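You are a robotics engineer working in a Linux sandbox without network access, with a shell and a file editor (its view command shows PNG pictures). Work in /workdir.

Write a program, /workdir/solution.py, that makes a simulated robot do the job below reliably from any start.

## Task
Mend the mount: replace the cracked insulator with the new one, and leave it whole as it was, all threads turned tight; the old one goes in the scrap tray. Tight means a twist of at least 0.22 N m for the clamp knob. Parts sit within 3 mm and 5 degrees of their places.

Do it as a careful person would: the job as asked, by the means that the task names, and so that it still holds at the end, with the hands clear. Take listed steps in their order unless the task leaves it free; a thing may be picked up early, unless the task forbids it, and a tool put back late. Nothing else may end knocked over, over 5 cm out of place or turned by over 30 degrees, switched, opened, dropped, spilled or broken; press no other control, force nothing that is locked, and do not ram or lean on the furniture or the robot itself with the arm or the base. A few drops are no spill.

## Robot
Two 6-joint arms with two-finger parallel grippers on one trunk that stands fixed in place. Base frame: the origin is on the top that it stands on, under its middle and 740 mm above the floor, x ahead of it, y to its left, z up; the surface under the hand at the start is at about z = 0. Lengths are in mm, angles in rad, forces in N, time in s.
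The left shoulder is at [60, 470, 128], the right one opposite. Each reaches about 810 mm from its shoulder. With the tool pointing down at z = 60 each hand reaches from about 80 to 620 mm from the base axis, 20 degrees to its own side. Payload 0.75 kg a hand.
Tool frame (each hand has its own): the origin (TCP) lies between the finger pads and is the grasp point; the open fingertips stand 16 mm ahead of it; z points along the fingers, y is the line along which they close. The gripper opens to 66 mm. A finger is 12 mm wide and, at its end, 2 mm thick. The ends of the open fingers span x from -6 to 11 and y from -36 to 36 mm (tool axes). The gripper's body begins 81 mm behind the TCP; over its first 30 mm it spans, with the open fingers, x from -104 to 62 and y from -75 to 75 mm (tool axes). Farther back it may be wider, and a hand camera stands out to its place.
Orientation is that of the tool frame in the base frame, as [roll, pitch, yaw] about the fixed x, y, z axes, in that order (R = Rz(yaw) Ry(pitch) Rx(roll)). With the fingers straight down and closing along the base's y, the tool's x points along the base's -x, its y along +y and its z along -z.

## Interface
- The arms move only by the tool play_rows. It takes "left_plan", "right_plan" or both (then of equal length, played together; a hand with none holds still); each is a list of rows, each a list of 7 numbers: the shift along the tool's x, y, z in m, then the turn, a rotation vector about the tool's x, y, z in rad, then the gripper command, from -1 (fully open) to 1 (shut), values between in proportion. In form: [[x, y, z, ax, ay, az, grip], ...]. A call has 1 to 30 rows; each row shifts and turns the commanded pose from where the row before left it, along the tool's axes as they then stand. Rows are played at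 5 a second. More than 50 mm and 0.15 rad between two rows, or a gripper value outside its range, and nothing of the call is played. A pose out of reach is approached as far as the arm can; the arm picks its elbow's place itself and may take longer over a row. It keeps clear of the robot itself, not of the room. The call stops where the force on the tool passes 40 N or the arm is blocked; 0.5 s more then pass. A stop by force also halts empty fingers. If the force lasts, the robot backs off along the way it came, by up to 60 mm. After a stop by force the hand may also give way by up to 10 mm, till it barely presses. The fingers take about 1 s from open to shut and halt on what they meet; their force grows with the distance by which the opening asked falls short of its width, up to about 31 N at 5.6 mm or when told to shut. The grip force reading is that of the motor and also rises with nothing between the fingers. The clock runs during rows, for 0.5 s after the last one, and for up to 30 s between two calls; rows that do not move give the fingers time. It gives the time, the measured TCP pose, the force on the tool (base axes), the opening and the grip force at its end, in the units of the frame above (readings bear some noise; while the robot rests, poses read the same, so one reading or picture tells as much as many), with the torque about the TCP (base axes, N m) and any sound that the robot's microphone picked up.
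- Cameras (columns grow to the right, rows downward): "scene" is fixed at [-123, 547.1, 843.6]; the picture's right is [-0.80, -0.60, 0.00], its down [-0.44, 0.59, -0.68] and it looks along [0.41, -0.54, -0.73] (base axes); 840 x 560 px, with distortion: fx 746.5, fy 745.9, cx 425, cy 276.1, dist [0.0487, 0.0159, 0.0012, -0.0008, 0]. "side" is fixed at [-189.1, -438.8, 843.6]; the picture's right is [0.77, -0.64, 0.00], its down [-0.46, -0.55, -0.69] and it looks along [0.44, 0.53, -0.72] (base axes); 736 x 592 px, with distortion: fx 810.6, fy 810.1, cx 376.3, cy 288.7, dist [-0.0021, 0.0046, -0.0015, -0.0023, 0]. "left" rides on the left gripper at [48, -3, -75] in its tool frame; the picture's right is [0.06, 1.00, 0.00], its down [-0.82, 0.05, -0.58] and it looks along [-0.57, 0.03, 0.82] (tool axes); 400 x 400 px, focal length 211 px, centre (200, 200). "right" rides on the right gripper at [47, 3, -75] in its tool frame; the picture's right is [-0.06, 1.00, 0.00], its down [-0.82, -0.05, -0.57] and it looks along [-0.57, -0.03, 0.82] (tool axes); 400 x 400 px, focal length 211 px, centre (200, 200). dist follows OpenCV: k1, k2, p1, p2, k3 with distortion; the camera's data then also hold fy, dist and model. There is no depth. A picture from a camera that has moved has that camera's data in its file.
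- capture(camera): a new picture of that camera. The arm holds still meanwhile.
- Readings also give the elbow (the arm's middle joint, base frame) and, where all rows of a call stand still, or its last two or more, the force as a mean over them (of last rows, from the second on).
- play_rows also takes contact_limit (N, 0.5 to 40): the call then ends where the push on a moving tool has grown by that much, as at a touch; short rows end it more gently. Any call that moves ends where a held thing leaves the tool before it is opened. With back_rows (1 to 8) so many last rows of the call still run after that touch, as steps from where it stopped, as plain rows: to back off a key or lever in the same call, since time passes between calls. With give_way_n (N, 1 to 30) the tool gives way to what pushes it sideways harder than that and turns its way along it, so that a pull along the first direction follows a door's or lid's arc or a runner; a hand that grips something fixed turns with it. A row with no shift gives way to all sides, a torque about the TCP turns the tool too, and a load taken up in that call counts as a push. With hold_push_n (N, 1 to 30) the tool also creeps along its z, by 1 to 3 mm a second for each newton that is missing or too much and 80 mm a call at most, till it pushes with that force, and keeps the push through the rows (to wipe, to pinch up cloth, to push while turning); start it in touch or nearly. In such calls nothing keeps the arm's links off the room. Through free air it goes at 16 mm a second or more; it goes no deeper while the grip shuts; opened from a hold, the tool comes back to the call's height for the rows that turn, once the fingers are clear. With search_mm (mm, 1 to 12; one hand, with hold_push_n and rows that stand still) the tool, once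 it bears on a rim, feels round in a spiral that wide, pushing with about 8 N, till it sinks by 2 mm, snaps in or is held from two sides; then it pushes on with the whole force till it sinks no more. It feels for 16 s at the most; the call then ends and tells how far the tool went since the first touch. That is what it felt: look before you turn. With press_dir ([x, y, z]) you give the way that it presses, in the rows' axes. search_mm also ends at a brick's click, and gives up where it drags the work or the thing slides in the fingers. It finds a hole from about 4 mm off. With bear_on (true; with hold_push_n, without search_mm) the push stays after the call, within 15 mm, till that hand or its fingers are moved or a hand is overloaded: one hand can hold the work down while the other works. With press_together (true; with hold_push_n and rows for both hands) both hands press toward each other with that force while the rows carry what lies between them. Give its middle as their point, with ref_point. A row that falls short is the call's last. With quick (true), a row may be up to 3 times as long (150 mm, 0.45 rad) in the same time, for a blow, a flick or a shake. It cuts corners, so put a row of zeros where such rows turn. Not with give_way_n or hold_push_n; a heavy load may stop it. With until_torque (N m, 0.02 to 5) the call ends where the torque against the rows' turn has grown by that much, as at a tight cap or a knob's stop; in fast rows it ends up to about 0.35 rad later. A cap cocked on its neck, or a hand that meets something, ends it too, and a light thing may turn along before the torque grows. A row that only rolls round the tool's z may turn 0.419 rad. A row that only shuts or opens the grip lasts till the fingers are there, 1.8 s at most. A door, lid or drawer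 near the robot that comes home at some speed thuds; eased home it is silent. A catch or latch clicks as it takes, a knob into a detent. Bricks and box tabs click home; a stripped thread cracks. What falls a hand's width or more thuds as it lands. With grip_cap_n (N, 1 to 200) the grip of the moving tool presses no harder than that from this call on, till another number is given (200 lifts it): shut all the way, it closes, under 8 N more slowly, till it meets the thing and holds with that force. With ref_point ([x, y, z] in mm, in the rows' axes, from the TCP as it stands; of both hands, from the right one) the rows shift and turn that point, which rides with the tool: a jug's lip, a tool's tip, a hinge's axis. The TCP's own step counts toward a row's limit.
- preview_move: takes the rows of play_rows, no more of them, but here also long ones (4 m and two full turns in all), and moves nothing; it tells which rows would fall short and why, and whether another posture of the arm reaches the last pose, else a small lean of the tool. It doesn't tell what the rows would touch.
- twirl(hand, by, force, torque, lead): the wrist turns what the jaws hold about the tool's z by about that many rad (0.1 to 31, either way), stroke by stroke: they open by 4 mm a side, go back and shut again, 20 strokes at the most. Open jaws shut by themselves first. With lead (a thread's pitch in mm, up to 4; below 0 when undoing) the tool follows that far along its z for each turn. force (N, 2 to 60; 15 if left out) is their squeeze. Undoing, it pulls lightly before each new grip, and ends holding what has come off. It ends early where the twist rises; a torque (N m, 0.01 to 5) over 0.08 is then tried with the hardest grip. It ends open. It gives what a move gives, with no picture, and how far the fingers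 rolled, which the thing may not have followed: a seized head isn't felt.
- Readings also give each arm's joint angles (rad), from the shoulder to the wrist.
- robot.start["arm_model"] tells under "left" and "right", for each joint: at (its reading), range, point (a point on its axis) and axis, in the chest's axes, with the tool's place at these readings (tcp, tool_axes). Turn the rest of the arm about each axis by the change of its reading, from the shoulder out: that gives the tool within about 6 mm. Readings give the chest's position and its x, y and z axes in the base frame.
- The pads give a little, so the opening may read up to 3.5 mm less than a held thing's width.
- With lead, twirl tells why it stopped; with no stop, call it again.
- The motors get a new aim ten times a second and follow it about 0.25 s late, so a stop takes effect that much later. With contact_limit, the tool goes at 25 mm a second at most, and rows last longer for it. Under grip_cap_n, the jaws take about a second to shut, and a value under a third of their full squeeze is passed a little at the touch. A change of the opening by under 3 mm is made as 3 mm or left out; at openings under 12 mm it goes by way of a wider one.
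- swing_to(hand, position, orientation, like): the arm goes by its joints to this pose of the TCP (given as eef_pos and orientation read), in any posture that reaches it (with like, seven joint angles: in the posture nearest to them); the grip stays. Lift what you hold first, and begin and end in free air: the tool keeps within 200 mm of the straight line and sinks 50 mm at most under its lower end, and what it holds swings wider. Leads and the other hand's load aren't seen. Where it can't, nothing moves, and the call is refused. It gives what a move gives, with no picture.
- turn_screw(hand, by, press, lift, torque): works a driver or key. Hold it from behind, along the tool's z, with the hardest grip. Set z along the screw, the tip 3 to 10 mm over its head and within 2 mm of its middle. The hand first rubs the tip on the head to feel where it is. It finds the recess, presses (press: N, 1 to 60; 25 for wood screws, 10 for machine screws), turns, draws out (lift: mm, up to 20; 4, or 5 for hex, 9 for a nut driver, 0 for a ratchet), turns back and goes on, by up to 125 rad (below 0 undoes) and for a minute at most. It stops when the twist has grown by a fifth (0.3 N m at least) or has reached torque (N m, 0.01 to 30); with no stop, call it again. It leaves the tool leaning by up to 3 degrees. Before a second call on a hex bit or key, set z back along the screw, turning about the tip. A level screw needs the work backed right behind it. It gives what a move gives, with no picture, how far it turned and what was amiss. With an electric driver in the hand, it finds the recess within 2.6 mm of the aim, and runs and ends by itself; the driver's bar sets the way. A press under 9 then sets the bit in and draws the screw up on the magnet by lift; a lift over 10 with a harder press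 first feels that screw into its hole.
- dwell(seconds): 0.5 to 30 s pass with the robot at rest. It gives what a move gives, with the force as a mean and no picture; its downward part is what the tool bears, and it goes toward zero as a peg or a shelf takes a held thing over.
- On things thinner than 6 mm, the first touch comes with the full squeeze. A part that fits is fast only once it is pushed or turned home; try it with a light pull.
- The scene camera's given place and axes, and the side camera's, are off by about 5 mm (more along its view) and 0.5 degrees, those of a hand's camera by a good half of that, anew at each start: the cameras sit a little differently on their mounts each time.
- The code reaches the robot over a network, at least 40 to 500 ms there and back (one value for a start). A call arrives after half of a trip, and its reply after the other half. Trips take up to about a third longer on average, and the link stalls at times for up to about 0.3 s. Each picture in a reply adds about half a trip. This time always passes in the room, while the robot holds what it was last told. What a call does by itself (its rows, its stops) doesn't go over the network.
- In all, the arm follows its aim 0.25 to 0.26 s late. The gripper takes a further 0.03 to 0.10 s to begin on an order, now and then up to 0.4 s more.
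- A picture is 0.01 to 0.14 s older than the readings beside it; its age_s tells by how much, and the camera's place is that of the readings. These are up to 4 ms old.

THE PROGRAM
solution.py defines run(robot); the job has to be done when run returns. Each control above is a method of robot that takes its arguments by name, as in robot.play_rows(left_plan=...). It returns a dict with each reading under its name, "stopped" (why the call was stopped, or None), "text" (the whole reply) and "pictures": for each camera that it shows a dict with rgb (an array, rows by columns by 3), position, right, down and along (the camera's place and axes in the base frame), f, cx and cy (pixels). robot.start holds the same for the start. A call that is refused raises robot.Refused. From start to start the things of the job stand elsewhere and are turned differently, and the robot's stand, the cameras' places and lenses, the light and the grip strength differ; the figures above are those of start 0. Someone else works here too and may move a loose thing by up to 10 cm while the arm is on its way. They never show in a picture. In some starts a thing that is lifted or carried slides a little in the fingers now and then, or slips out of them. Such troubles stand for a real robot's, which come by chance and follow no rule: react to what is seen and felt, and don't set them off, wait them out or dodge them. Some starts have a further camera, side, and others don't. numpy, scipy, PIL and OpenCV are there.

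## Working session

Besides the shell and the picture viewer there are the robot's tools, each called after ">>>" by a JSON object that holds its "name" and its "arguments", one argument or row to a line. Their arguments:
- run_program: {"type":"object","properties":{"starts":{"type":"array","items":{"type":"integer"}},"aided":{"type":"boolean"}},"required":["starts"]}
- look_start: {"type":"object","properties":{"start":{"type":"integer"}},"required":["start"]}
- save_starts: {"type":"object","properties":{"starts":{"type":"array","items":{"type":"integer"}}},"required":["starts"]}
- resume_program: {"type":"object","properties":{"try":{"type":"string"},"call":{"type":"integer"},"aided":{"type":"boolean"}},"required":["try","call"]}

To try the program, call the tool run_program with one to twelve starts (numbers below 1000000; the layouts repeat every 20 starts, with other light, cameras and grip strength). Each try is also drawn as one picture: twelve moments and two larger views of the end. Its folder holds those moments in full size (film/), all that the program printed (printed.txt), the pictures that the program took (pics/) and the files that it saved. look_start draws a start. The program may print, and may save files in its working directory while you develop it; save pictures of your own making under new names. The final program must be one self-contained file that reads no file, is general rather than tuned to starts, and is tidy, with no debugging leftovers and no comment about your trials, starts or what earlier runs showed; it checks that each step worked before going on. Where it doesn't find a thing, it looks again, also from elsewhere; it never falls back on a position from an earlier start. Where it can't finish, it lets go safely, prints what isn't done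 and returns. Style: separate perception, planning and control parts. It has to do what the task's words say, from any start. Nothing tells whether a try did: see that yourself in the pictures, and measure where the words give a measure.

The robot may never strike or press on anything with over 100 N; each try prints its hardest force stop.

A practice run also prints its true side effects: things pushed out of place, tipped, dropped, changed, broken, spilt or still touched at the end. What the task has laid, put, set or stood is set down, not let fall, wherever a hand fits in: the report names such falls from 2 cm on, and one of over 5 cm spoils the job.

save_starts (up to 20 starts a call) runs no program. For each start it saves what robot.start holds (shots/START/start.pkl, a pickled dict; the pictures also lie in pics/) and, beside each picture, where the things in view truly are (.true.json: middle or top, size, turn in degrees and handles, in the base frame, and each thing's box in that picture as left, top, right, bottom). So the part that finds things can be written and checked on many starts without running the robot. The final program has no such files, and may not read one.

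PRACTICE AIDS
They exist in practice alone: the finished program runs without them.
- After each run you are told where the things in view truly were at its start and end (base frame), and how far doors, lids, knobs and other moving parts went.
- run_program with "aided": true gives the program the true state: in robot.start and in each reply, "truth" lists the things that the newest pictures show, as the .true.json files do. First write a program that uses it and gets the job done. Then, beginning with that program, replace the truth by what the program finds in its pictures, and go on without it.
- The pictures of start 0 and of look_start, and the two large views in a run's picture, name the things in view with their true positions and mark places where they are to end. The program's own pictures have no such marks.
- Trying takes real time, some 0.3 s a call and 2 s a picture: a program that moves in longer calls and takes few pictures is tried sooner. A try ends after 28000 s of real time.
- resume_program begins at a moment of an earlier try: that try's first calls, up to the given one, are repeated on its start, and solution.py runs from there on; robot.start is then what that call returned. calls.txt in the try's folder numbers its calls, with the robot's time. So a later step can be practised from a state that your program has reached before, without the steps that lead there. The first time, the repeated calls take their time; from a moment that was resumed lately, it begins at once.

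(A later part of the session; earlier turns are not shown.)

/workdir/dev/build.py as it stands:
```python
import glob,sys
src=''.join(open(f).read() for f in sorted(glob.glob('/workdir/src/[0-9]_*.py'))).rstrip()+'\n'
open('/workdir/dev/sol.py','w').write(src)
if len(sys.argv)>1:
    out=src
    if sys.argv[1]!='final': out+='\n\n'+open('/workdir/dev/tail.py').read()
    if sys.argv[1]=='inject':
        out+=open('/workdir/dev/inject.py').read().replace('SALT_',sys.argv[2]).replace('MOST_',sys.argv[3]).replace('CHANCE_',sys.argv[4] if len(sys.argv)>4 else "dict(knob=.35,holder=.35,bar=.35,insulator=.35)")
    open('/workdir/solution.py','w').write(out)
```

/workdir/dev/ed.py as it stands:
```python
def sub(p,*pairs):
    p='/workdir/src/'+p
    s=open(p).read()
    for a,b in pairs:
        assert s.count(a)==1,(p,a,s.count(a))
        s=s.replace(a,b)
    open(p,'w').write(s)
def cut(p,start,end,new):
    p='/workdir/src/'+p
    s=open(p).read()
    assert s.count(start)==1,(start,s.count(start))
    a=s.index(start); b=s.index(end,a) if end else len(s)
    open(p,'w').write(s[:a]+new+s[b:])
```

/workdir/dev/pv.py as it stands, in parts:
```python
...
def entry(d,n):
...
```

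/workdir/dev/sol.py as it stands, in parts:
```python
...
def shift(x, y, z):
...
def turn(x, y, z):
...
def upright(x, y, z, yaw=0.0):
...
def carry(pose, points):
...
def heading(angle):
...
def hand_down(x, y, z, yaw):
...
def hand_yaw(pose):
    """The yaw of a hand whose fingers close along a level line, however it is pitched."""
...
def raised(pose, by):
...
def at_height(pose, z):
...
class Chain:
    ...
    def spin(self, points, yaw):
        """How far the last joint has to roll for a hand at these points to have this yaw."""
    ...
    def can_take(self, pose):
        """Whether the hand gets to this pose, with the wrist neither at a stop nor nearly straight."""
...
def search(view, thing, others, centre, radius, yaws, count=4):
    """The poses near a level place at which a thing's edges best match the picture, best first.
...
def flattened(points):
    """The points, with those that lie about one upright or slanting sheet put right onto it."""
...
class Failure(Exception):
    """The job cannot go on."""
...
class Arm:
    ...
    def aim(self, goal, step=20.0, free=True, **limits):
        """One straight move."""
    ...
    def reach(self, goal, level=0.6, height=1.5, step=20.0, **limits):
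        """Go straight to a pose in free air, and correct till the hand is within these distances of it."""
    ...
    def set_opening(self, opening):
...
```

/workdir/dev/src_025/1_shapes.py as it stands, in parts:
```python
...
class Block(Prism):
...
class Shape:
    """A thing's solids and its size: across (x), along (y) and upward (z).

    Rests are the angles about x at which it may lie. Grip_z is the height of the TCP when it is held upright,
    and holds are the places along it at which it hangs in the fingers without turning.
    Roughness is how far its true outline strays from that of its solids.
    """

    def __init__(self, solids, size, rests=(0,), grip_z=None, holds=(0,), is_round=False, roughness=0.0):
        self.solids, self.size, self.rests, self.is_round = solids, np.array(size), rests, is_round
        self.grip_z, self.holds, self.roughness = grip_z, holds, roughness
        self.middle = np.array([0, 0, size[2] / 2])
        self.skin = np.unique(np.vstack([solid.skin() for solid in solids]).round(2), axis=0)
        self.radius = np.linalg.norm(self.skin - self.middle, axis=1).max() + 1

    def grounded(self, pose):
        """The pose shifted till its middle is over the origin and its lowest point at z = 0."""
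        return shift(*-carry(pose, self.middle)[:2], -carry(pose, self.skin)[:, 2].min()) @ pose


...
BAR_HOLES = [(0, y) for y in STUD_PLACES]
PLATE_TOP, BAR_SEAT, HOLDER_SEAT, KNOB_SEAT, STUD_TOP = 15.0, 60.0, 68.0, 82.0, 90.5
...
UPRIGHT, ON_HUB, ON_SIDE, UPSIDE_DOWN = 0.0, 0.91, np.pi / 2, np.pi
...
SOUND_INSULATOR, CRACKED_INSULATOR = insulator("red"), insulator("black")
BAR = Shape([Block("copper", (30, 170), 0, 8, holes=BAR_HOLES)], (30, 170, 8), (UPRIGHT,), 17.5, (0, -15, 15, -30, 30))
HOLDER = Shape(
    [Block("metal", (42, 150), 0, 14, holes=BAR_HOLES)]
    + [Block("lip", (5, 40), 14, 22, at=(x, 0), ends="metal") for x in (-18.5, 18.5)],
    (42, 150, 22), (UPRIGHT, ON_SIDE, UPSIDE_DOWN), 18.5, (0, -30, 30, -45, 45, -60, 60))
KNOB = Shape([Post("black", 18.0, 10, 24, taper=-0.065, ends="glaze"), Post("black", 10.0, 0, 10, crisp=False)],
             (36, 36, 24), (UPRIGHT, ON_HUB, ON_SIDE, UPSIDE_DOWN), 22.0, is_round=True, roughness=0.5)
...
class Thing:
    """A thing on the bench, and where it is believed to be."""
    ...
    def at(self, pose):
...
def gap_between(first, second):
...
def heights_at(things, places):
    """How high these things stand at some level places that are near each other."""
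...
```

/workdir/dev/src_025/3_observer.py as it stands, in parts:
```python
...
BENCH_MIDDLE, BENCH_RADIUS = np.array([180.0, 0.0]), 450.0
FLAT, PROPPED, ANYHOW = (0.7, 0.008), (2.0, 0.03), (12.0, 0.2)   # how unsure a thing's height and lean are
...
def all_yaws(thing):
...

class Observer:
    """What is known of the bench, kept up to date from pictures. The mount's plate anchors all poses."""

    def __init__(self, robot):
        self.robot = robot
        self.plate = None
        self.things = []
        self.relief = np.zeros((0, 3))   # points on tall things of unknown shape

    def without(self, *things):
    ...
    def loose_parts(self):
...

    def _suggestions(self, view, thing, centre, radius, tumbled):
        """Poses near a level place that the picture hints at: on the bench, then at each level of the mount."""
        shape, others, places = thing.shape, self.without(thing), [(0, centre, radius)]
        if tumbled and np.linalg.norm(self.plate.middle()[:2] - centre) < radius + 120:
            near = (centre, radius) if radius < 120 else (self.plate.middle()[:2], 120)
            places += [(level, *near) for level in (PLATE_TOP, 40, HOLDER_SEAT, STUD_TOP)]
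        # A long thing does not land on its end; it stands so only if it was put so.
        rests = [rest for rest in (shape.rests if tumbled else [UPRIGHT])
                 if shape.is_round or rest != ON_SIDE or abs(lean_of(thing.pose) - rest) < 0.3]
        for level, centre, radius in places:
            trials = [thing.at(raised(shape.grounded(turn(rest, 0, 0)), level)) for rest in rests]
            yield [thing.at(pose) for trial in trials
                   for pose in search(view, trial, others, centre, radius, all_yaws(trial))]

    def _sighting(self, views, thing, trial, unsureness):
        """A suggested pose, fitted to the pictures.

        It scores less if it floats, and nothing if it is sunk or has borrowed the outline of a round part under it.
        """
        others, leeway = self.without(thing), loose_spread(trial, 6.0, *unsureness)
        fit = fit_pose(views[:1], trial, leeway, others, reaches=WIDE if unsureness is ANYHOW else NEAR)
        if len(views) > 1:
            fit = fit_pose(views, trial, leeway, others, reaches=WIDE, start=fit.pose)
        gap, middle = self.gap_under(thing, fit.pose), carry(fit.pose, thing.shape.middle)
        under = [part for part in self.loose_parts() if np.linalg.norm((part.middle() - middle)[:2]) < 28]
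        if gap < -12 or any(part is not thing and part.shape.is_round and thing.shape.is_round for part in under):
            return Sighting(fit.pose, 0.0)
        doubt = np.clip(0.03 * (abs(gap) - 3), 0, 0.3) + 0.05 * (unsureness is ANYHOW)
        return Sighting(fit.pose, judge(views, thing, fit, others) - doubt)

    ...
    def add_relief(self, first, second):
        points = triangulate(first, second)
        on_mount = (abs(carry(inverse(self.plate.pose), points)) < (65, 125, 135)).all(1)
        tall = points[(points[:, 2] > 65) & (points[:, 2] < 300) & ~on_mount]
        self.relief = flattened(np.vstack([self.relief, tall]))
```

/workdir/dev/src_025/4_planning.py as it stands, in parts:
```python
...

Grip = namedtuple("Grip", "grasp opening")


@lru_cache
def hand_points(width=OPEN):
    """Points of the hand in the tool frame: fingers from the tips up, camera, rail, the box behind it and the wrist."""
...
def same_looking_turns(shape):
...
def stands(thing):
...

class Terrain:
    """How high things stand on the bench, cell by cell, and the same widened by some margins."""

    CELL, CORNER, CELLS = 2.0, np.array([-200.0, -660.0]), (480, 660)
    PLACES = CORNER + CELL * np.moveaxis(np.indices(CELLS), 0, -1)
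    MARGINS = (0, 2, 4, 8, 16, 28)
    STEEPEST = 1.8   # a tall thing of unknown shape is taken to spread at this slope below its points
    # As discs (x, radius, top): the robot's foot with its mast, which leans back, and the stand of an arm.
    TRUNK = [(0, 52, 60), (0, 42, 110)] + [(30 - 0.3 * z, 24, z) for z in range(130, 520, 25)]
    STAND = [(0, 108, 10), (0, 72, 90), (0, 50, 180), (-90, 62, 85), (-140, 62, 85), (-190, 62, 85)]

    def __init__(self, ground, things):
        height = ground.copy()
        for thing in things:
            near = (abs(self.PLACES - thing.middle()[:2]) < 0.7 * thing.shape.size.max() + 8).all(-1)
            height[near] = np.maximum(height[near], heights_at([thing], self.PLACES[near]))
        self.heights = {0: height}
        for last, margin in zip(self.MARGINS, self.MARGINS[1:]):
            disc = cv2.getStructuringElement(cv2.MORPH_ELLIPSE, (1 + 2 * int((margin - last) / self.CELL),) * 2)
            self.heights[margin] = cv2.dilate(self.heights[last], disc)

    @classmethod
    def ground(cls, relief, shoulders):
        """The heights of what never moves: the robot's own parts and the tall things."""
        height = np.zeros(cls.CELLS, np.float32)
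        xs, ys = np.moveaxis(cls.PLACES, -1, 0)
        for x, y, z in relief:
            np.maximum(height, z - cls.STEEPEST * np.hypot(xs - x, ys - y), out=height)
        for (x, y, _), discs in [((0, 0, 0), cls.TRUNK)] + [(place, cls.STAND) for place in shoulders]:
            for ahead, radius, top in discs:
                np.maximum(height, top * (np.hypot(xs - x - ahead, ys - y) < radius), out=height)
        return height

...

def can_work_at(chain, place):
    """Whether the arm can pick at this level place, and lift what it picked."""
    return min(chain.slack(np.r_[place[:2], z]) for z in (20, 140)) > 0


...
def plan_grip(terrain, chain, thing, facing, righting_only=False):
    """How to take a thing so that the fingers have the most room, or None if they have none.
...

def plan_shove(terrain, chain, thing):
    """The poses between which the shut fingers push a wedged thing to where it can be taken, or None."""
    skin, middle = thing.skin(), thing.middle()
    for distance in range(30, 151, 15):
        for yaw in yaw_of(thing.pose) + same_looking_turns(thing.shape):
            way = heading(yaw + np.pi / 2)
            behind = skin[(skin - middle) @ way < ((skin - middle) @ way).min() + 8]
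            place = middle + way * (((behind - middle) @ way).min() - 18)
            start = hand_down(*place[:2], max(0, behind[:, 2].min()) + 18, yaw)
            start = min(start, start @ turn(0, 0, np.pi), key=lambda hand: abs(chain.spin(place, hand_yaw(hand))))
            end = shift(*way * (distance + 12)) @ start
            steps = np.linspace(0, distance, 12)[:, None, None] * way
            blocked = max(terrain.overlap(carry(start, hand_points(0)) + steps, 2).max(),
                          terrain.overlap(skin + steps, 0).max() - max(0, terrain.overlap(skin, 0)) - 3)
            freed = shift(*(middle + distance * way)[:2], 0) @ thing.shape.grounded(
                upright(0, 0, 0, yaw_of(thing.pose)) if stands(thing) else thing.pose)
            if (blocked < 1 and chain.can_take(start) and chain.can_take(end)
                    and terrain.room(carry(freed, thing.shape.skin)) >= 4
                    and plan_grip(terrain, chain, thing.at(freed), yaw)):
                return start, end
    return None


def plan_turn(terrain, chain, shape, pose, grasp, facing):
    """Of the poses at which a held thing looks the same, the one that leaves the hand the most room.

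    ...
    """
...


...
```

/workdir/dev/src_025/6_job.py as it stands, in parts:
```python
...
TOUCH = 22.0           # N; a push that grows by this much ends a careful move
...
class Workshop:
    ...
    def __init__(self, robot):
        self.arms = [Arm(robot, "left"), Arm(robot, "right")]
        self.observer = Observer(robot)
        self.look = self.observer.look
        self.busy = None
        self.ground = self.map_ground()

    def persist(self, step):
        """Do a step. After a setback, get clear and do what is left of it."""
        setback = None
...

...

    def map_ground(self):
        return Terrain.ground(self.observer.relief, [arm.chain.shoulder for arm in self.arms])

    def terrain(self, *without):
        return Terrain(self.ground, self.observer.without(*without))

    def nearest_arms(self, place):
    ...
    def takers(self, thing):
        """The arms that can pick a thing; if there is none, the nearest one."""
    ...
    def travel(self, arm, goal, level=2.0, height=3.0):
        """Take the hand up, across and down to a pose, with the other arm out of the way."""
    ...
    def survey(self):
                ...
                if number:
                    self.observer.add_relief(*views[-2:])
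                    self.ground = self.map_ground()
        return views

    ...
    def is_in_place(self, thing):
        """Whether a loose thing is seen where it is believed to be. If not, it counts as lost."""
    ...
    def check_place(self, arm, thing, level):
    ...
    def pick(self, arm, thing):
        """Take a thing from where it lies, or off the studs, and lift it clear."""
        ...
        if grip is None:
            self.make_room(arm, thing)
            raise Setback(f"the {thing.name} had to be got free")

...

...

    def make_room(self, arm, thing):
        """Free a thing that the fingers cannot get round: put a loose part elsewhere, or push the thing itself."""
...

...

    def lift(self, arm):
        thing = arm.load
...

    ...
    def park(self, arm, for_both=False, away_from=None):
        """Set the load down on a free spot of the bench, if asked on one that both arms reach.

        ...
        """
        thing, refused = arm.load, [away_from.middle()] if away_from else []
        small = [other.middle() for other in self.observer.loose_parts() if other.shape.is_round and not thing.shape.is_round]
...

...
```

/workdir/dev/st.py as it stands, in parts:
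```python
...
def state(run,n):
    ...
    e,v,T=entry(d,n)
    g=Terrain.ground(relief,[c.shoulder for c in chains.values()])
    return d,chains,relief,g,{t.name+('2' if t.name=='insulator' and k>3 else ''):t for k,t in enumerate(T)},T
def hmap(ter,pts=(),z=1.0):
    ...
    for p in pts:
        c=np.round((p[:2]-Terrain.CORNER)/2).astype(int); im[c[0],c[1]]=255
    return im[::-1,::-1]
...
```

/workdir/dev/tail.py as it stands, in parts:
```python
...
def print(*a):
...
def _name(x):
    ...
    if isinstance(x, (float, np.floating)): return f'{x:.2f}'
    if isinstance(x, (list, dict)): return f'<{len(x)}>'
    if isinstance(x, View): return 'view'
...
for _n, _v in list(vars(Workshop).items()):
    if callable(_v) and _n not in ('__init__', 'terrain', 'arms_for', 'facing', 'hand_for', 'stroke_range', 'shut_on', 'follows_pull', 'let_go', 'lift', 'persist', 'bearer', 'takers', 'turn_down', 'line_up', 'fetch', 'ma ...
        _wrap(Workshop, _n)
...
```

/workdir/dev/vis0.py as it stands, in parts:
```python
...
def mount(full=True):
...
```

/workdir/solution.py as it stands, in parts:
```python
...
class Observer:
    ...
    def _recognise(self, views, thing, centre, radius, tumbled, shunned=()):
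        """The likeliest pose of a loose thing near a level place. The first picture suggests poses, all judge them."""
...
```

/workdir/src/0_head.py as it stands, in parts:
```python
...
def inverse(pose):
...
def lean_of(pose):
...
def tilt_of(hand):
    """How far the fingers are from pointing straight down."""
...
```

```bash
cd /workdir/dev; python - <<'E'
from ed import *
# A, C: observer
sub('3_observer.py',
("""    def __init__(self, robot):
        self.robot = robot
        self.plate = None
        self.things = []
        self.relief = np.zeros((0, 3))   # points on tall things of unknown shape
""","""    def __init__(self, robot, shoulders):
        self.robot, self.shoulders = robot, shoulders
        self.plate = None
        self.things = []
        self.relief = np.zeros((0, 3))   # points on tall things of unknown shape
        self.ground = Ground(self.relief, shoulders)
"""),
("""        self.relief = flattened(np.vstack([self.relief, tall]))
""","""        self.relief = flattened(np.vstack([self.relief, tall]))
        self.ground = Ground(self.relief, self.shoulders)
"""),
("""        doubt = np.clip(0.03 * (abs(gap) - 3), 0, 0.3) + 0.05 * (unsureness is ANYHOW)
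""","""        walled_in = np.mean(self.ground.depths(thing.at(fit.pose).skin()) > 10) ** 2
        doubt = np.clip(0.03 * (abs(gap) - 3), 0, 0.3) + 0.3 * walled_in + 0.05 * (unsureness is ANYHOW)
"""),
("""        It scores less if it floats, and nothing if it is sunk or has borrowed the outline of a round part under it.
""","""        It scores less if it floats or lies within a fixture, and nothing if it is sunk or has borrowed the outline
        of a round part under it.
"""))
cut('3_observer.py','    def _suggestions(','    def _sighting(','''    def _suggestions(self, view, thing, centre, radius, tumbled):
        """Poses near a level place that the picture hints at: on the bench, then at each level of the mount."""
        shape, others, places = thing.shape, self.without(thing), [(0, centre, radius)]
        if tumbled and np.linalg.norm(self.plate.middle()[:2] - centre) < radius + 120:
            near = (centre, radius) if radius < 120 else (self.plate.middle()[:2], 120)
            places += [(level, *near) for level in (PLATE_TOP, 40, HOLDER_SEAT, STUD_TOP)]
        # A long thing does not land on its end; it stands so only if it was put so. But it may land on a long edge.
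        lies = [turn(rest, 0, 0) for rest in (shape.rests if tumbled else [UPRIGHT])
                if shape.is_round or rest != ON_SIDE or abs(thing.pose[2, 1]) > 0.95]
        edges = [turn(0, side, 0) for side in shape.edge_rests if tumbled]
        for level, centre, radius in places:
            for turns in (lies, edges * (level <= PLATE_TOP)):
                trials = [thing.at(raised(shape.grounded(turned), level)) for turned in turns]
                yield [thing.at(pose) for trial in trials
                       for pose in search(view, trial, others, centre, radius, all_yaws(trial))]

''')
sub('1_shapes.py',
("""    Rests are the angles about x at which it may lie. Grip_z is the height of the TCP when it is held upright,
    and holds are the places along it at which it hangs in the fingers without turning.
    Roughness is how far its true outline strays from that of its solids.
    \"\"\"

    def __init__(self, solids, size, rests=(0,), grip_z=None, holds=(0,), is_round=False, roughness=0.0):
        self.solids, self.size, self.rests, self.is_round = solids, np.array(size), rests, is_round
        self.grip_z, self.holds, self.roughness = grip_z, holds, roughness
""","""    Rests are the angles about x at which it may lie, and edge_rests those about y. Grip_z is the height of the TCP
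    when it is held upright, and holds are the places along it at which it hangs in the fingers without turning.
    Roughness is how far its true outline strays from that of its solids.
    \"\"\"

    def __init__(self, solids, size, rests=(0,), grip_z=None, holds=(0,), edge_rests=(), is_round=False, roughness=0.0):
        self.solids, self.size, self.rests, self.edge_rests = solids, np.array(size), rests, edge_rests
        self.grip_z, self.holds, self.is_round, self.roughness = grip_z, holds, is_round, roughness
"""),
("""BAR = Shape([Block("copper", (30, 170), 0, 8, holes=BAR_HOLES)], (30, 170, 8), (UPRIGHT,), 17.5, (0, -15, 15, -30, 30))
""","""BAR = Shape(
    [Block("copper", (30, 170), 0, 8, holes=BAR_HOLES)],
    (30, 170, 8), (UPRIGHT,), 17.5, (0, -15, 15, -30, 30), (ON_SIDE,))
"""),
("18.5, (0, -30, 30, -45, 45, -60, 60))","18.5, (0, -30, 30, -45, 45, -60, 60), (ON_SIDE, -ON_SIDE))"))

# the ground moves to perception
cut('4_planning.py','class Terrain:','def can_work_at','''class Terrain:
    """How high all things stand on the bench, and the same widened by some margins."""

    MARGINS = (0, 2, 4, 8, 16, 28)

    def __init__(self, ground, things):
        height = ground.height.copy()
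        for thing in things:
            near = (abs(Ground.PLACES - thing.middle()[:2]) < 0.7 * thing.shape.size.max() + 8).all(-1)
            height[near] = np.maximum(height[near], heights_at([thing], Ground.PLACES[near]))
        self.heights = {0: height}
        for last, margin in zip(self.MARGINS, self.MARGINS[1:]):
            disc = cv2.getStructuringElement(cv2.MORPH_ELLIPSE, (1 + 2 * int((margin - last) / Ground.CELL),) * 2)
            self.heights[margin] = cv2.dilate(self.heights[last], disc)

    def overlap(self, points, margin):
        """How far a set of points (the last but one axis) would have to rise to be clear with this margin."""
        return (self.heights[margin][Ground.cells(points)] - points[..., 2]).max(-1)

    def room(self, points):
        """The widest margin with which a set of points is clear; below 0 if it is not clear at all."""
        return np.max([np.where(self.overlap(points, margin) < 1, margin, -20) for margin in self.MARGINS], axis=0)


''')
sub('3_observer.py',('class Observer:','''class Ground:
    """How high the fixtures stand on the bench, cell by cell: the robot's own parts and the tall things."""

    CELL, CORNER, LAST = 2.0, np.array([-200.0, -660.0]), np.array([479, 659])
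    PLACES = CORNER + CELL * np.moveaxis(np.indices(LAST + 1), 0, -1)
    STEEPEST = 1.8   # a tall thing of unknown shape is taken to spread at this slope below its points
    # As discs (x, radius, top): the robot's foot with its mast, which leans back, and the stand of an arm.
    TRUNK = [(0, 52, 60), (0, 42, 110)] + [(30 - 0.3 * z, 24, z) for z in range(130, 520, 25)]
    STAND = [(0, 108, 10), (0, 72, 90), (0, 50, 180), (-90, 62, 85), (-140, 62, 85), (-190, 62, 85)]

    def __init__(self, relief, shoulders):
        self.height = height = np.zeros(self.LAST + 1, np.float32)
        xs, ys = np.moveaxis(self.PLACES, -1, 0)
        for x, y, z in relief:
            np.maximum(height, z - self.STEEPEST * np.hypot(xs - x, ys - y), out=height)
        for (x, y, _), discs in [((0, 0, 0), self.TRUNK)] + [(place, self.STAND) for place in shoulders]:
            for ahead, radius, top in discs:
                np.maximum(height, top * (np.hypot(xs - x - ahead, ys - y) < radius), out=height)

    @classmethod
    def cells(cls, points):
        cells = np.clip(np.round((points[..., :2] - cls.CORNER) / cls.CELL).astype(int), 0, cls.LAST)
        return cells[..., 0], cells[..., 1]

    def depths(self, points):
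        return self.height[self.cells(points)] - points[..., 2]


class Observer:'''))
sub('6_job.py',
("""        self.observer = Observer(robot)
""","""        self.observer = Observer(robot, [arm.chain.shoulder for arm in self.arms])
"""),
("""        self.ground = self.map_ground()

    def persist""","""
    def persist"""),
("""    def map_ground(self):
        return Terrain.ground(self.observer.relief, [arm.chain.shoulder for arm in self.arms])

""",""),
("Terrain(self.ground, ","Terrain(self.observer.ground, "),
("""                    self.observer.add_relief(*views[-2:])
                    self.ground = self.map_ground()
""","""                    self.observer.add_relief(*views[-2:])
"""))

# B: pushes
cut('4_planning.py','def plan_shove(','def plan_turn(','''def on_edge(thing):
    return not thing.shape.is_round and abs(thing.pose[2, 0]) > 0.55


def nudge_along(terrain, chain, place, yaw, opening, way):
    """The fingers set down at a place and moved along a way, or None if they cannot go there."""
    start = hand_down(*place, yaw)
    points = np.vstack([carry(start, hand_points(opening)) + share * way for share in np.linspace(0, 1, 12)])
    for hand in sorted((start, start @ turn(0, 0, np.pi)), key=lambda hand: abs(chain.spin(place, hand_yaw(hand)))):
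        end = shift(*way) @ hand
        if chain.can_take(hand) and chain.can_take(end):
            points = carry(hand, hand_points(opening)) + np.linspace(0, 1, 12)[:, None, None] * way
            if terrain.overlap(points, 2).max() < 1:
                return Nudge(hand, end, opening)
    return None


def plan_topple(terrain, chain, thing):
    """The push at its upper edge that lays flat a thing on edge, foot down if there is room for that, or None."""
    skin, middle, yaw = thing.skin(), thing.middle(), hand_yaw(thing.pose)
    ways = sorted((heading(yaw), -heading(yaw)), key=lambda way: way @ thing.pose[:3, 2])
    for way in sorted(ways, key=lambda way: terrain.overlap(skin + thing.shape.size[0] * way, 0) > 3):
        ridge = skin[skin[:, 2] > thing.top() - 8]
        for along in (0, 40, -40):
            place = middle + along * thing.pose[:3, 1] + way * (((ridge - middle) @ way).min() - 12)
            nudge = nudge_along(terrain, chain, np.r_[place[:2], thing.top() + 9], yaw + np.pi / 2, 0, 50 * way)
            if nudge:
                return nudge
    return None


def plan_shift(terrain, chain, thing):
    """The shortest push, or pull by an end, that gets a wedged thing to where it can be taken, or None."""
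    shape, skin, middle = thing.shape, thing.skin(), thing.middle()
    flat = shape.grounded(thing.pose if shape.is_round and not stands(thing) else upright(0, 0, 0, hand_yaw(thing.pose)))
    for distance in range(30, 151, 15):
        for yaw in hand_yaw(thing.pose) + same_looking_turns(shape):
            way = heading(yaw + np.pi / 2)
            freed = thing.at(shift(*(middle + distance * way)[:2], 0) @ flat)
            swept = skin + np.linspace(0, distance, 12)[:, None, None] * way
            if terrain.overlap(swept, 0).max() > max(0, terrain.overlap(skin, 0)) + 4 or terrain.room(freed.skin()) < 4:
                continue
            depths = (skin - middle) @ way
            tail, head = (np.r_[(middle + way * (depth + beside))[:2], max(0, skin[abs(depths - depth) < 8, 2].min()) + 18]
                          for depth, beside in ((depths.min(), -18), (depths.max(), -12)))
            nudge = nudge_along(terrain, chain, tail, yaw, 0, (distance + 12) * way)
            if not (nudge or shape.is_round):
                nudge = nudge_along(terrain, chain, head, yaw + np.pi / 2, shape.size[0] + 12, distance * way)
            if nudge and plan_grip(terrain, chain, freed, yaw):
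                return nudge
    return None


def plan_nudge(terrain, chain, thing):
    return on_edge(thing) and plan_topple(terrain, chain, thing) or plan_shift(terrain, chain, thing)


''')
sub('4_planning.py',
("""    start = hand_down(*place, yaw)
    points = np.vstack([carry(start, hand_points(opening)) + share * way for share in np.linspace(0, 1, 12)])
    for hand in sorted((start, start @ turn(0, 0, np.pi)), key=lambda hand: abs(chain.spin(place, hand_yaw(hand)))):
        end = shift(*way) @ hand
        if chain.can_take(hand) and chain.can_take(end):
            points = carry(hand, hand_points(opening)) + np.linspace(0, 1, 12)[:, None, None] * way
            if terrain.overlap(points, 2).max() < 1:
                return Nudge(hand, end, opening)
    return None
""","""    for either in sorted((yaw, yaw + np.pi), key=lambda either: abs(chain.spin(place, either))):
        start, end = hand_down(*place, either), hand_down(*place + way, either)
        points = carry(start, hand_points(opening)) + np.linspace(0, 1, 12)[:, None, None] * way
        if terrain.overlap(points, 2).max() < 1 and chain.can_take(start) and chain.can_take(end):
            return Nudge(start, end, opening)
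    return None
"""),
('''Grip = namedtuple("Grip", "grasp opening")
''','''Grip = namedtuple("Grip", "grasp opening")
Nudge = namedtuple("Nudge", "start end opening")
'''))
cut('6_job.py','    def make_room(','    def lift(','''    def make_room(self, thing):
        """Free a thing that the fingers cannot get round: put a loose part elsewhere, or nudge the thing itself."""
        arms = self.nearest_arms(thing.middle())
        beside = [part for part in self.observer.loose_parts() if part is not thing and gap_between(part, thing) < 90
                  and plan_grip(self.terrain(part), self.takers(part)[0].chain, part, 0)]
        in_the_way = [part for part in beside if plan_grip(self.terrain(thing, part), arms[0].chain, thing, 0)]
        for arm in [] if in_the_way or thing.mounted else arms:
            if nudge := plan_nudge(self.terrain(thing), arm.chain, thing):
                return self.nudge(arm, thing, nudge)
        if not beside:
            raise Failure(f"the {thing.name} lies where the fingers cannot get at it")
        part = min(in_the_way or beside, key=lambda part: gap_between(part, thing))
        propped, taker = gap_between(part, thing) < 10, self.takers(part)[0]
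        self.pick(taker, part)
        self.park(taker, away_from=thing)
        if propped and not thing.mounted:
            self.is_in_place(thing)

    def nudge(self, arm, thing, nudge):
        """Push a thing along the bench with the shut fingers, or pull it with its end between them."""
        self.travel(arm, at_height(nudge.start, thing.top() + 45))
        self.check_place(arm, thing, 6.0)
        arm.set_opening(nudge.opening)
        thing.lost = True
        arm.reach(nudge.start, 2.5, 2, step=5, contact_limit=TOUCH)
        arm.set_opening(0)
        arm.aim(nudge.end, step=5, free=False, contact_limit=TOUCH)
        thing.pose = shift(*(arm.pose - nudge.start)[:3, 3]) @ thing.pose

''')
sub('6_job.py',("self.make_room(arm, thing)","self.make_room(thing)"),
("thing, refused = arm.load, [away_from.middle()] if away_from else []","thing, refused = arm.load, list(away_from.skin()[::10]) if away_from else []"))
E
sed -i 's/g=Terrain.ground(relief,\[c.shoulder for c in chains.values()\])/g=Ground(relief,[c.shoulder for c in chains.values()])/; s/Terrain.CORNER/Ground.CORNER/' st.py
python build.py; grep -n "Terrain.ground\|Observer(" *.py | grep -v "^sol.py\|keep_" | head; grep -n -E "GRIP None|make_room|PRINT" ../runs/025_start51/trace.txt | cut -c1-120 | head -20;  grep -n -E "GRIP|make_room|PRINT" ../runs/025_start50/trace.txt | cut -c1-120 | head -12
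```

```text
kb4.py:18:        o=Observer(None); o.plate=T[0]; t=Thing(k.name,S,upright(c[0],c[1],0)); o.things=[x for x in T if x is not k]+[t]
t5.py:10:    t0=time.time(); g=Terrain.ground(relief,[c.shoulder for c in chains.values()]); t1=time.time()
t5.py:17:    o=Observer(None); o.plate=plate; o.things=T
t6.py:5:e,v,T=entry(d,207); g=Terrain.ground(flattened(relief),[c.shoulder for c in chains.values()])
t6.py:6:o=Observer(None); o.plate=T[0]; o.things=T
94:[125]       PRINT DROP holder row 2
96:[126] PRINT Setback: the holder slipped out of the fingers.
133:[149]   GRIP None
196:[218]       PRINT DROP feed bar row 4
198:[219] PRINT Setback: the feed bar slipped out of the fingers.
277:[301]   GRIP None
278:[301]   GRIP None
280:[301]     GRIP None
281:[301]     make_room left feed bar
282:[301]       GRIP None
283:[301]       GRIP None
284:[301]       GRIP None
302:[321] PRINT Setback: the feed bar had to be got free.
305:[324]   GRIP None
306:[324]   GRIP None
308:[324]     GRIP None
309:[324]     make_room left feed bar
310:[324]       GRIP None
311:[324]       GRIP None
312:[324]       GRIP None
59:[ 66]       PRINT DROP right knob row 25
61:[ 67] PRINT Setback: the right knob slipped out of the fingers.
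123:[156]       PRINT DROP feed bar row 5
125:[157] PRINT Setback: the feed bar slipped out of the fingers.
188:[230]     PRINT DROP new insulator row 7
190:[231] PRINT Setback: the new insulator slipped out of the fingers.
243:[277] PRINT Setback: the new insulator slipped out of the fingers.
285:[303]     GRIP (np.int64(47), '(31.7 337.9 23.3 yaw -147 lean 135.0)')
289:[304] PRINT Setback: the left hand was stopped (out of reach).
293:[307]     GRIP (np.int64(47), '(31.7 337.9 23.3 yaw -147 lean 135.0)')
297:[308] PRINT Setback: the left hand was stopped (out of reach).
301:[311]     GRIP (np.int64(47), '(31.7 337.9 23.3 yaw -147 lean 135.0)')
```

```bash
cd /workdir/dev; cat > t14.py <<'E'
from st import *
import time
def hs(p): return f"{p[:3,3].round()} yaw {np.degrees(hand_yaw(p)):.0f} tilt {np.degrees(tilt_of(p)):.0f} z {p[:3,2].round(2)}"
d,chains,relief,g,N,T=state('025_start50',303)
t=N['new insulator']; print(t.middle().round(),lean_of(t.pose),t.pose[:3,2].round(2))
ter=Terrain(g,[x for x in T if x is not t])
for h,c in chains.items():
    t0=time.time()
    r=plan_grip(ter,c,t,0); print(h,r and hs(t.pose@inverse(r.grasp)))
    r=plan_nudge(ter,c,t); print(r and (hs(r.start),hs(r.end)),time.time()-t0)
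d,chains,relief,g,N,T=state('025_start51',301)
t=N['feed bar']; print(t.middle().round(),lean_of(t.pose))
ter=Terrain(g,[x for x in T if x is not t])
for h,c in chains.items():
    t0=time.time()
    r=plan_nudge(ter,c,t); print(h,r and (hs(r.start),hs(r.end),r.opening),time.time()-t0)
# round things against the stand
d,chains,relief,g,N,T=state('025_start57',385)
c=chains['left']
ter=Terrain(g,[T[0]])
for name,shape,rest in (('knob',KNOB,0),('knob',KNOB,np.pi),('knob',KNOB,ON_HUB),('ins',SOUND_INSULATOR,ON_SIDE),('ins',SOUND_INSULATOR,0)):
  for yaw in ((0,) if rest in (0,np.pi) else (0,0.8,1.57)):
    res=[]
    for r in (126,130,135,140,150,160,170,180):
        a=-1.4
        t=Thing(name,shape,upright(*(c.shoulder+r*heading(a))[:2],0,a+yaw)@shape.grounded(turn(rest,0,0)))
        gr=plan_grip(ter,c,t,0); 
        res.append('G' if gr else 'n' if plan_nudge(ter,c,t) else '-')
    print(name,round(rest,2),yaw,res)
E
python t14.py
```

```text
[ 36. 341.  20.] 1.5707963267948966 [-0.84 -0.54  0.  ]
left None
None 0.10923409461975098
right None
None 0.09762120246887207
[348. 186.   4.] 0.0
left ('[349. 259.  18.] yaw -91 tilt 0 z [-0. -0. -1.]', '[349. 289.  18.] yaw -91 tilt 0 z [-0. -0. -1.]', np.int64(42)) 0.014374494552612305
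right None 0.008966684341430664
knob 0 0 ['-', '-', 'G', 'G', 'G', 'G', 'G', 'G']
knob 3.14 0 ['G', 'G', 'G', 'G', 'G', 'G', 'G', 'G']
knob 0.91 0 ['-', '-', '-', '-', 'n', 'n', 'G', 'G']
knob 0.91 0.8 ['-', '-', '-', '-', 'G', 'G', 'G', 'G']
knob 0.91 1.57 ['-', 'G', 'G', 'G', 'G', 'G', 'G', 'G']
ins 1.57 0 ['-', '-', 'G', 'G', 'G', 'G', 'G', 'G']
ins 1.57 0.8 ['-', '-', '-', '-', 'n', 'G', 'G', 'G']
ins 1.57 1.57 ['-', '-', 'G', 'G', 'G', 'G', 'G', 'G']
ins 0 0 ['-', 'G', 'G', 'G', 'G', 'G', 'G', 'G']
```

```bash
cd /workdir/dev; python - <<'E'
from ed import *
cut('4_planning.py','def nudge_along(','def plan_topple(','''def nudge_along(terrain, chain, place, yaw, opening, way):
    """The fingers set down at a place and moved along a way, upright if they can be, or None if they cannot go there."""
    for pitch in (0, 0.75, -0.75):
        leaning = shift(0, 0, 16 - 10 * abs(pitch)) @ turn(0, pitch, 0) @ shift(0, 0, -16)
        for either in sorted((yaw, yaw + np.pi), key=lambda either: abs(chain.spin(place, either))):
            start, end = (hand_down(*spot, either) @ leaning for spot in (place, place + way))
            points = carry(start, hand_points(opening)) + np.linspace(0, 1, 12)[:, None, None] * way
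            if terrain.overlap(points, 2).max() < 1 and chain.can_take(start) and chain.can_take(end):
                return Nudge(start, end, opening)
    return None


''')
E
python build.py; python t14.py
```

```text
[ 36. 341.  20.] 1.5707963267948966 [-0.84 -0.54  0.  ]
left None
('[ 84. 333.  22.] yaw -87 tilt 43 z [-0.03  0.68 -0.73]', '[ 12. 329.  22.] yaw -87 tilt 43 z [-0.03  0.68 -0.73]') 0.23333978652954102
right None
None 0.1827235221862793
[348. 186.   4.] 0.0
left ('[349. 259.  18.] yaw -91 tilt 0 z [-0. -0. -1.]', '[349. 289.  18.] yaw -91 tilt 0 z [-0. -0. -1.]', np.int64(42)) 0.014815807342529297
right None 0.02081918716430664
knob 0 0 ['-', 'n', 'G', 'G', 'G', 'G', 'G', 'G']
knob 3.14 0 ['G', 'G', 'G', 'G', 'G', 'G', 'G', 'G']
knob 0.91 0 ['-', 'n', 'n', 'n', 'n', 'n', 'G', 'G']
knob 0.91 0.8 ['-', 'n', 'n', 'n', 'G', 'G', 'G', 'G']
knob 0.91 1.57 ['-', 'G', 'G', 'G', 'G', 'G', 'G', 'G']
ins 1.57 0 ['-', 'n', 'G', 'G', 'G', 'G', 'G', 'G']
ins 1.57 0.8 ['n', 'n', 'n', 'n', 'n', 'G', 'G', 'G']
ins 1.57 1.57 ['n', 'n', 'G', 'G', 'G', 'G', 'G', 'G']
ins 0 0 ['-', 'G', 'G', 'G', 'G', 'G', 'G', 'G']
```

```bash
cd /workdir/dev; python - <<'E'
from ed import *
cut('4_planning.py','def plan_shift(','def plan_nudge(','''def plan_shift(terrain, chain, thing):
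    """A short push, or pull by an end, that gets a wedged thing to where it can be taken, or None.

    Ways toward the middle of the bench come first.
    """
    shape, skin, middle, own_yaw = thing.shape, thing.skin(), thing.middle(), hand_yaw(thing.pose)
    flat = shape.grounded(thing.pose if shape.is_round and not stands(thing) else upright(0, 0, 0, own_yaw))
    moves = [(distance, heading(own_yaw + angle + np.pi / 2))
             for distance in range(30, 151, 15) for angle in same_looking_turns(shape)]
    moves.sort(key=lambda move: move[0] + 0.8 * np.linalg.norm((middle + move[0] * move[1])[:2] - BENCH_MIDDLE))
    for distance, way in moves:
        freed = thing.at(shift(*(middle + distance * way)[:2], 0) @ flat)
        swept = skin + np.linspace(0, distance, 12)[:, None, None] * way
        if terrain.overlap(swept, 0).max() > max(0, terrain.overlap(skin, 0)) + 4 or terrain.room(freed.skin()) < 4:
            continue
        depths, yaw = (skin - middle) @ way, np.arctan2(way[1], way[0])
        tail, head = (np.r_[(middle + way * (end - back))[:2], max(0, skin[abs(depths - end) < 8, 2].min()) + 18]
                      for end, back in ((depths.min(), 18), (depths.max(), 12)))
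        nudge = nudge_along(terrain, chain, tail, yaw + np.pi / 2, 0, (distance + 12) * way)
        if not (nudge or shape.is_round):
            nudge = nudge_along(terrain, chain, head, yaw, shape.size[0] + 12, distance * way)
        if nudge and plan_grip(terrain, chain, freed, yaw):
            return nudge
    return None


''')
E
python build.py; python t14.py
```

```text
[ 36. 341.  20.] 1.5707963267948966 [-0.84 -0.54  0.  ]
left None
('[-11. 353.  26.] yaw -117 tilt 43 z [ 0.31  0.6  -0.73]', '[ 53. 320.  26.] yaw -117 tilt 43 z [ 0.31  0.6  -0.73]') 0.13077688217163086
right None
None 0.1860048770904541
[348. 186.   4.] 0.0
left ('[349. 259.  18.] yaw -91 tilt 0 z [-0. -0. -1.]', '[349. 289.  18.] yaw -91 tilt 0 z [-0. -0. -1.]', np.int64(42)) 0.016420602798461914
right None 0.02233147621154785
knob 0 0 ['-', 'n', 'G', 'G', 'G', 'G', 'G', 'G']
knob 3.14 0 ['G', 'G', 'G', 'G', 'G', 'G', 'G', 'G']
knob 0.91 0 ['-', 'n', 'n', 'n', 'n', 'n', 'G', 'G']
knob 0.91 0.8 ['-', 'n', 'n', 'n', 'G', 'G', 'G', 'G']
knob 0.91 1.57 ['-', 'G', 'G', 'G', 'G', 'G', 'G', 'G']
ins 1.57 0 ['-', 'n', 'G', 'G', 'G', 'G', 'G', 'G']
ins 1.57 0.8 ['n', 'n', 'n', 'n', 'n', 'G', 'G', 'G']
ins 1.57 1.57 ['n', 'n', 'G', 'G', 'G', 'G', 'G', 'G']
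ins 0 0 ['-', 'G', 'G', 'G', 'G', 'G', 'G', 'G']
```

View /workdir/start0/pics/000_scene.png

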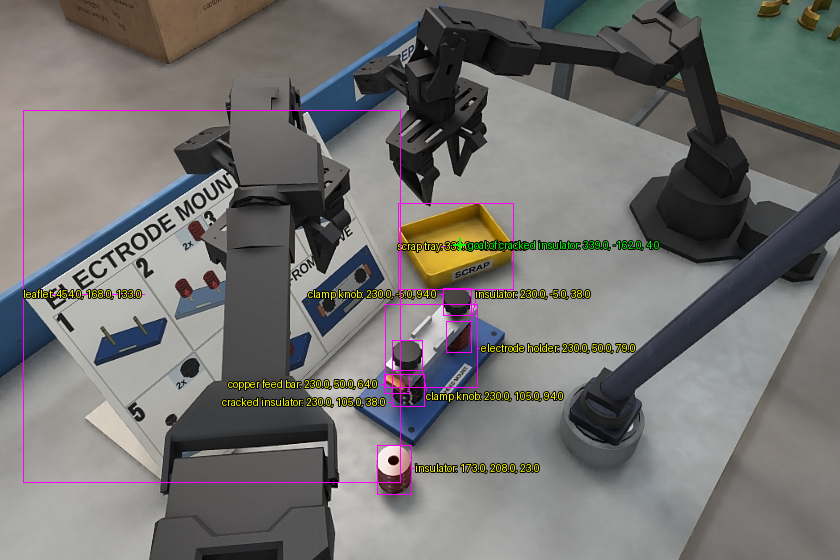

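```bash
cd /workdir; grep -n "^_SALT" runs/025_start54/solution.py; cd dev; sed -i "s/'map_ground', //" tail.py; python - <<'E'
import re
s=open('tail.py').read()
s=s.replace("    if isinstance(x, (list, dict))","    if isinstance(x, Nudge): return f'{_name(x.start)} -> {_name(x.end)} open {x.opening}'\n    if isinstance(x, (list, dict))")
open('tail.py','w').write(s)
E
cat > t15.py <<'E'
from st import *
import time
for run,name,ns in (('025_start54','holder',(226,228,230,232)),('025_start56','feed bar',(182,184,186))):
    d,chains,relief,g,N,T=state(run,ns[-1])
    for e in d['log']:
        if 'view_pose' in e and ns[0]-4<=e['n']<=ns[-1]:
            _,v,T=entry(d,e['n'])
            o=Observer(None,[c.shoulder for c in chains.values()]); o.ground=g; o.plate=T[0]; o.things=T
            t=[x for x in T if x.name==name][0]; t.lost=True
            c={'holder':(290,180),'feed bar':(270,250)}[name]
            t0=time.time(); s=o._recognise([v],t,np.array(c,float),180,True)
            print(run,e['n'],round(s.score,2),carry(s.pose,t.shape.middle).round(),s.pose[2,:3].round(2),round(time.time()-t0,1))
E
timeout 500 python t15.py
```

```text
2433:_SALT, _MOST, _CHANCE = 7, 3, dict(holder=.6,bar=.45,insulator=.35,knob=.15)
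025_start54 222 0.66 [304. 209.  11.] [-0. -0. -1.] 41.2
025_start54 224 0.74 [310. 207.  21.] [-1. -0.  0.] 32.0
025_start54 226 0.59 [367.  51.  11.] [-0.  0. -1.] 43.6
025_start54 228 0.62 [318. 128.  21.] [-1. -0. -0.] 38.4
025_start54 230 0.52 [322. 147.  21.] [ 1.    0.   -0.01] 40.6
025_start54 232 0.69 [187. 110.  36.] [ 1.  0. -0.] 51.5
025_start56 180 0.76 [277. 295.  11.] [-0.96  0.02  0.28] 6.5
025_start56 182 0.76 [278. 294.   7.] [-0.96  0.    0.27] 1.6
025_start56 184 0.79 [278. 294.   8.] [-0.96 -0.    0.27] 1.9
025_start56 186 0.92 [278. 294.  15.] [-1.    0.    0.01] 1.8
```

```bash
cd /workdir; python dev/build.py inject 7 3 "dict(holder=.6,bar=.45,insulator=.35,knob=.15)"; python -c "import solution"; rm -f trace.txt; grep -n "def plan_shift\|def plan_topple\|def nudge\|class Ground" solution.py; ls runs | tail -3; df -h /workdir | tail -1
```

```text
73:def nudged(pose, twist):
887:class Ground:
1301:def nudge_along(terrain, chain, place, yaw, opening, way):
1313:def plan_topple(terrain, chain, thing):
1327:def plan_shift(terrain, chain, thing):
1959:    def nudge(self, arm, thing, nudge):
025_start56
025_start57
026_start3
/dev/vda        252G  7.2G   74G   9% /
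```

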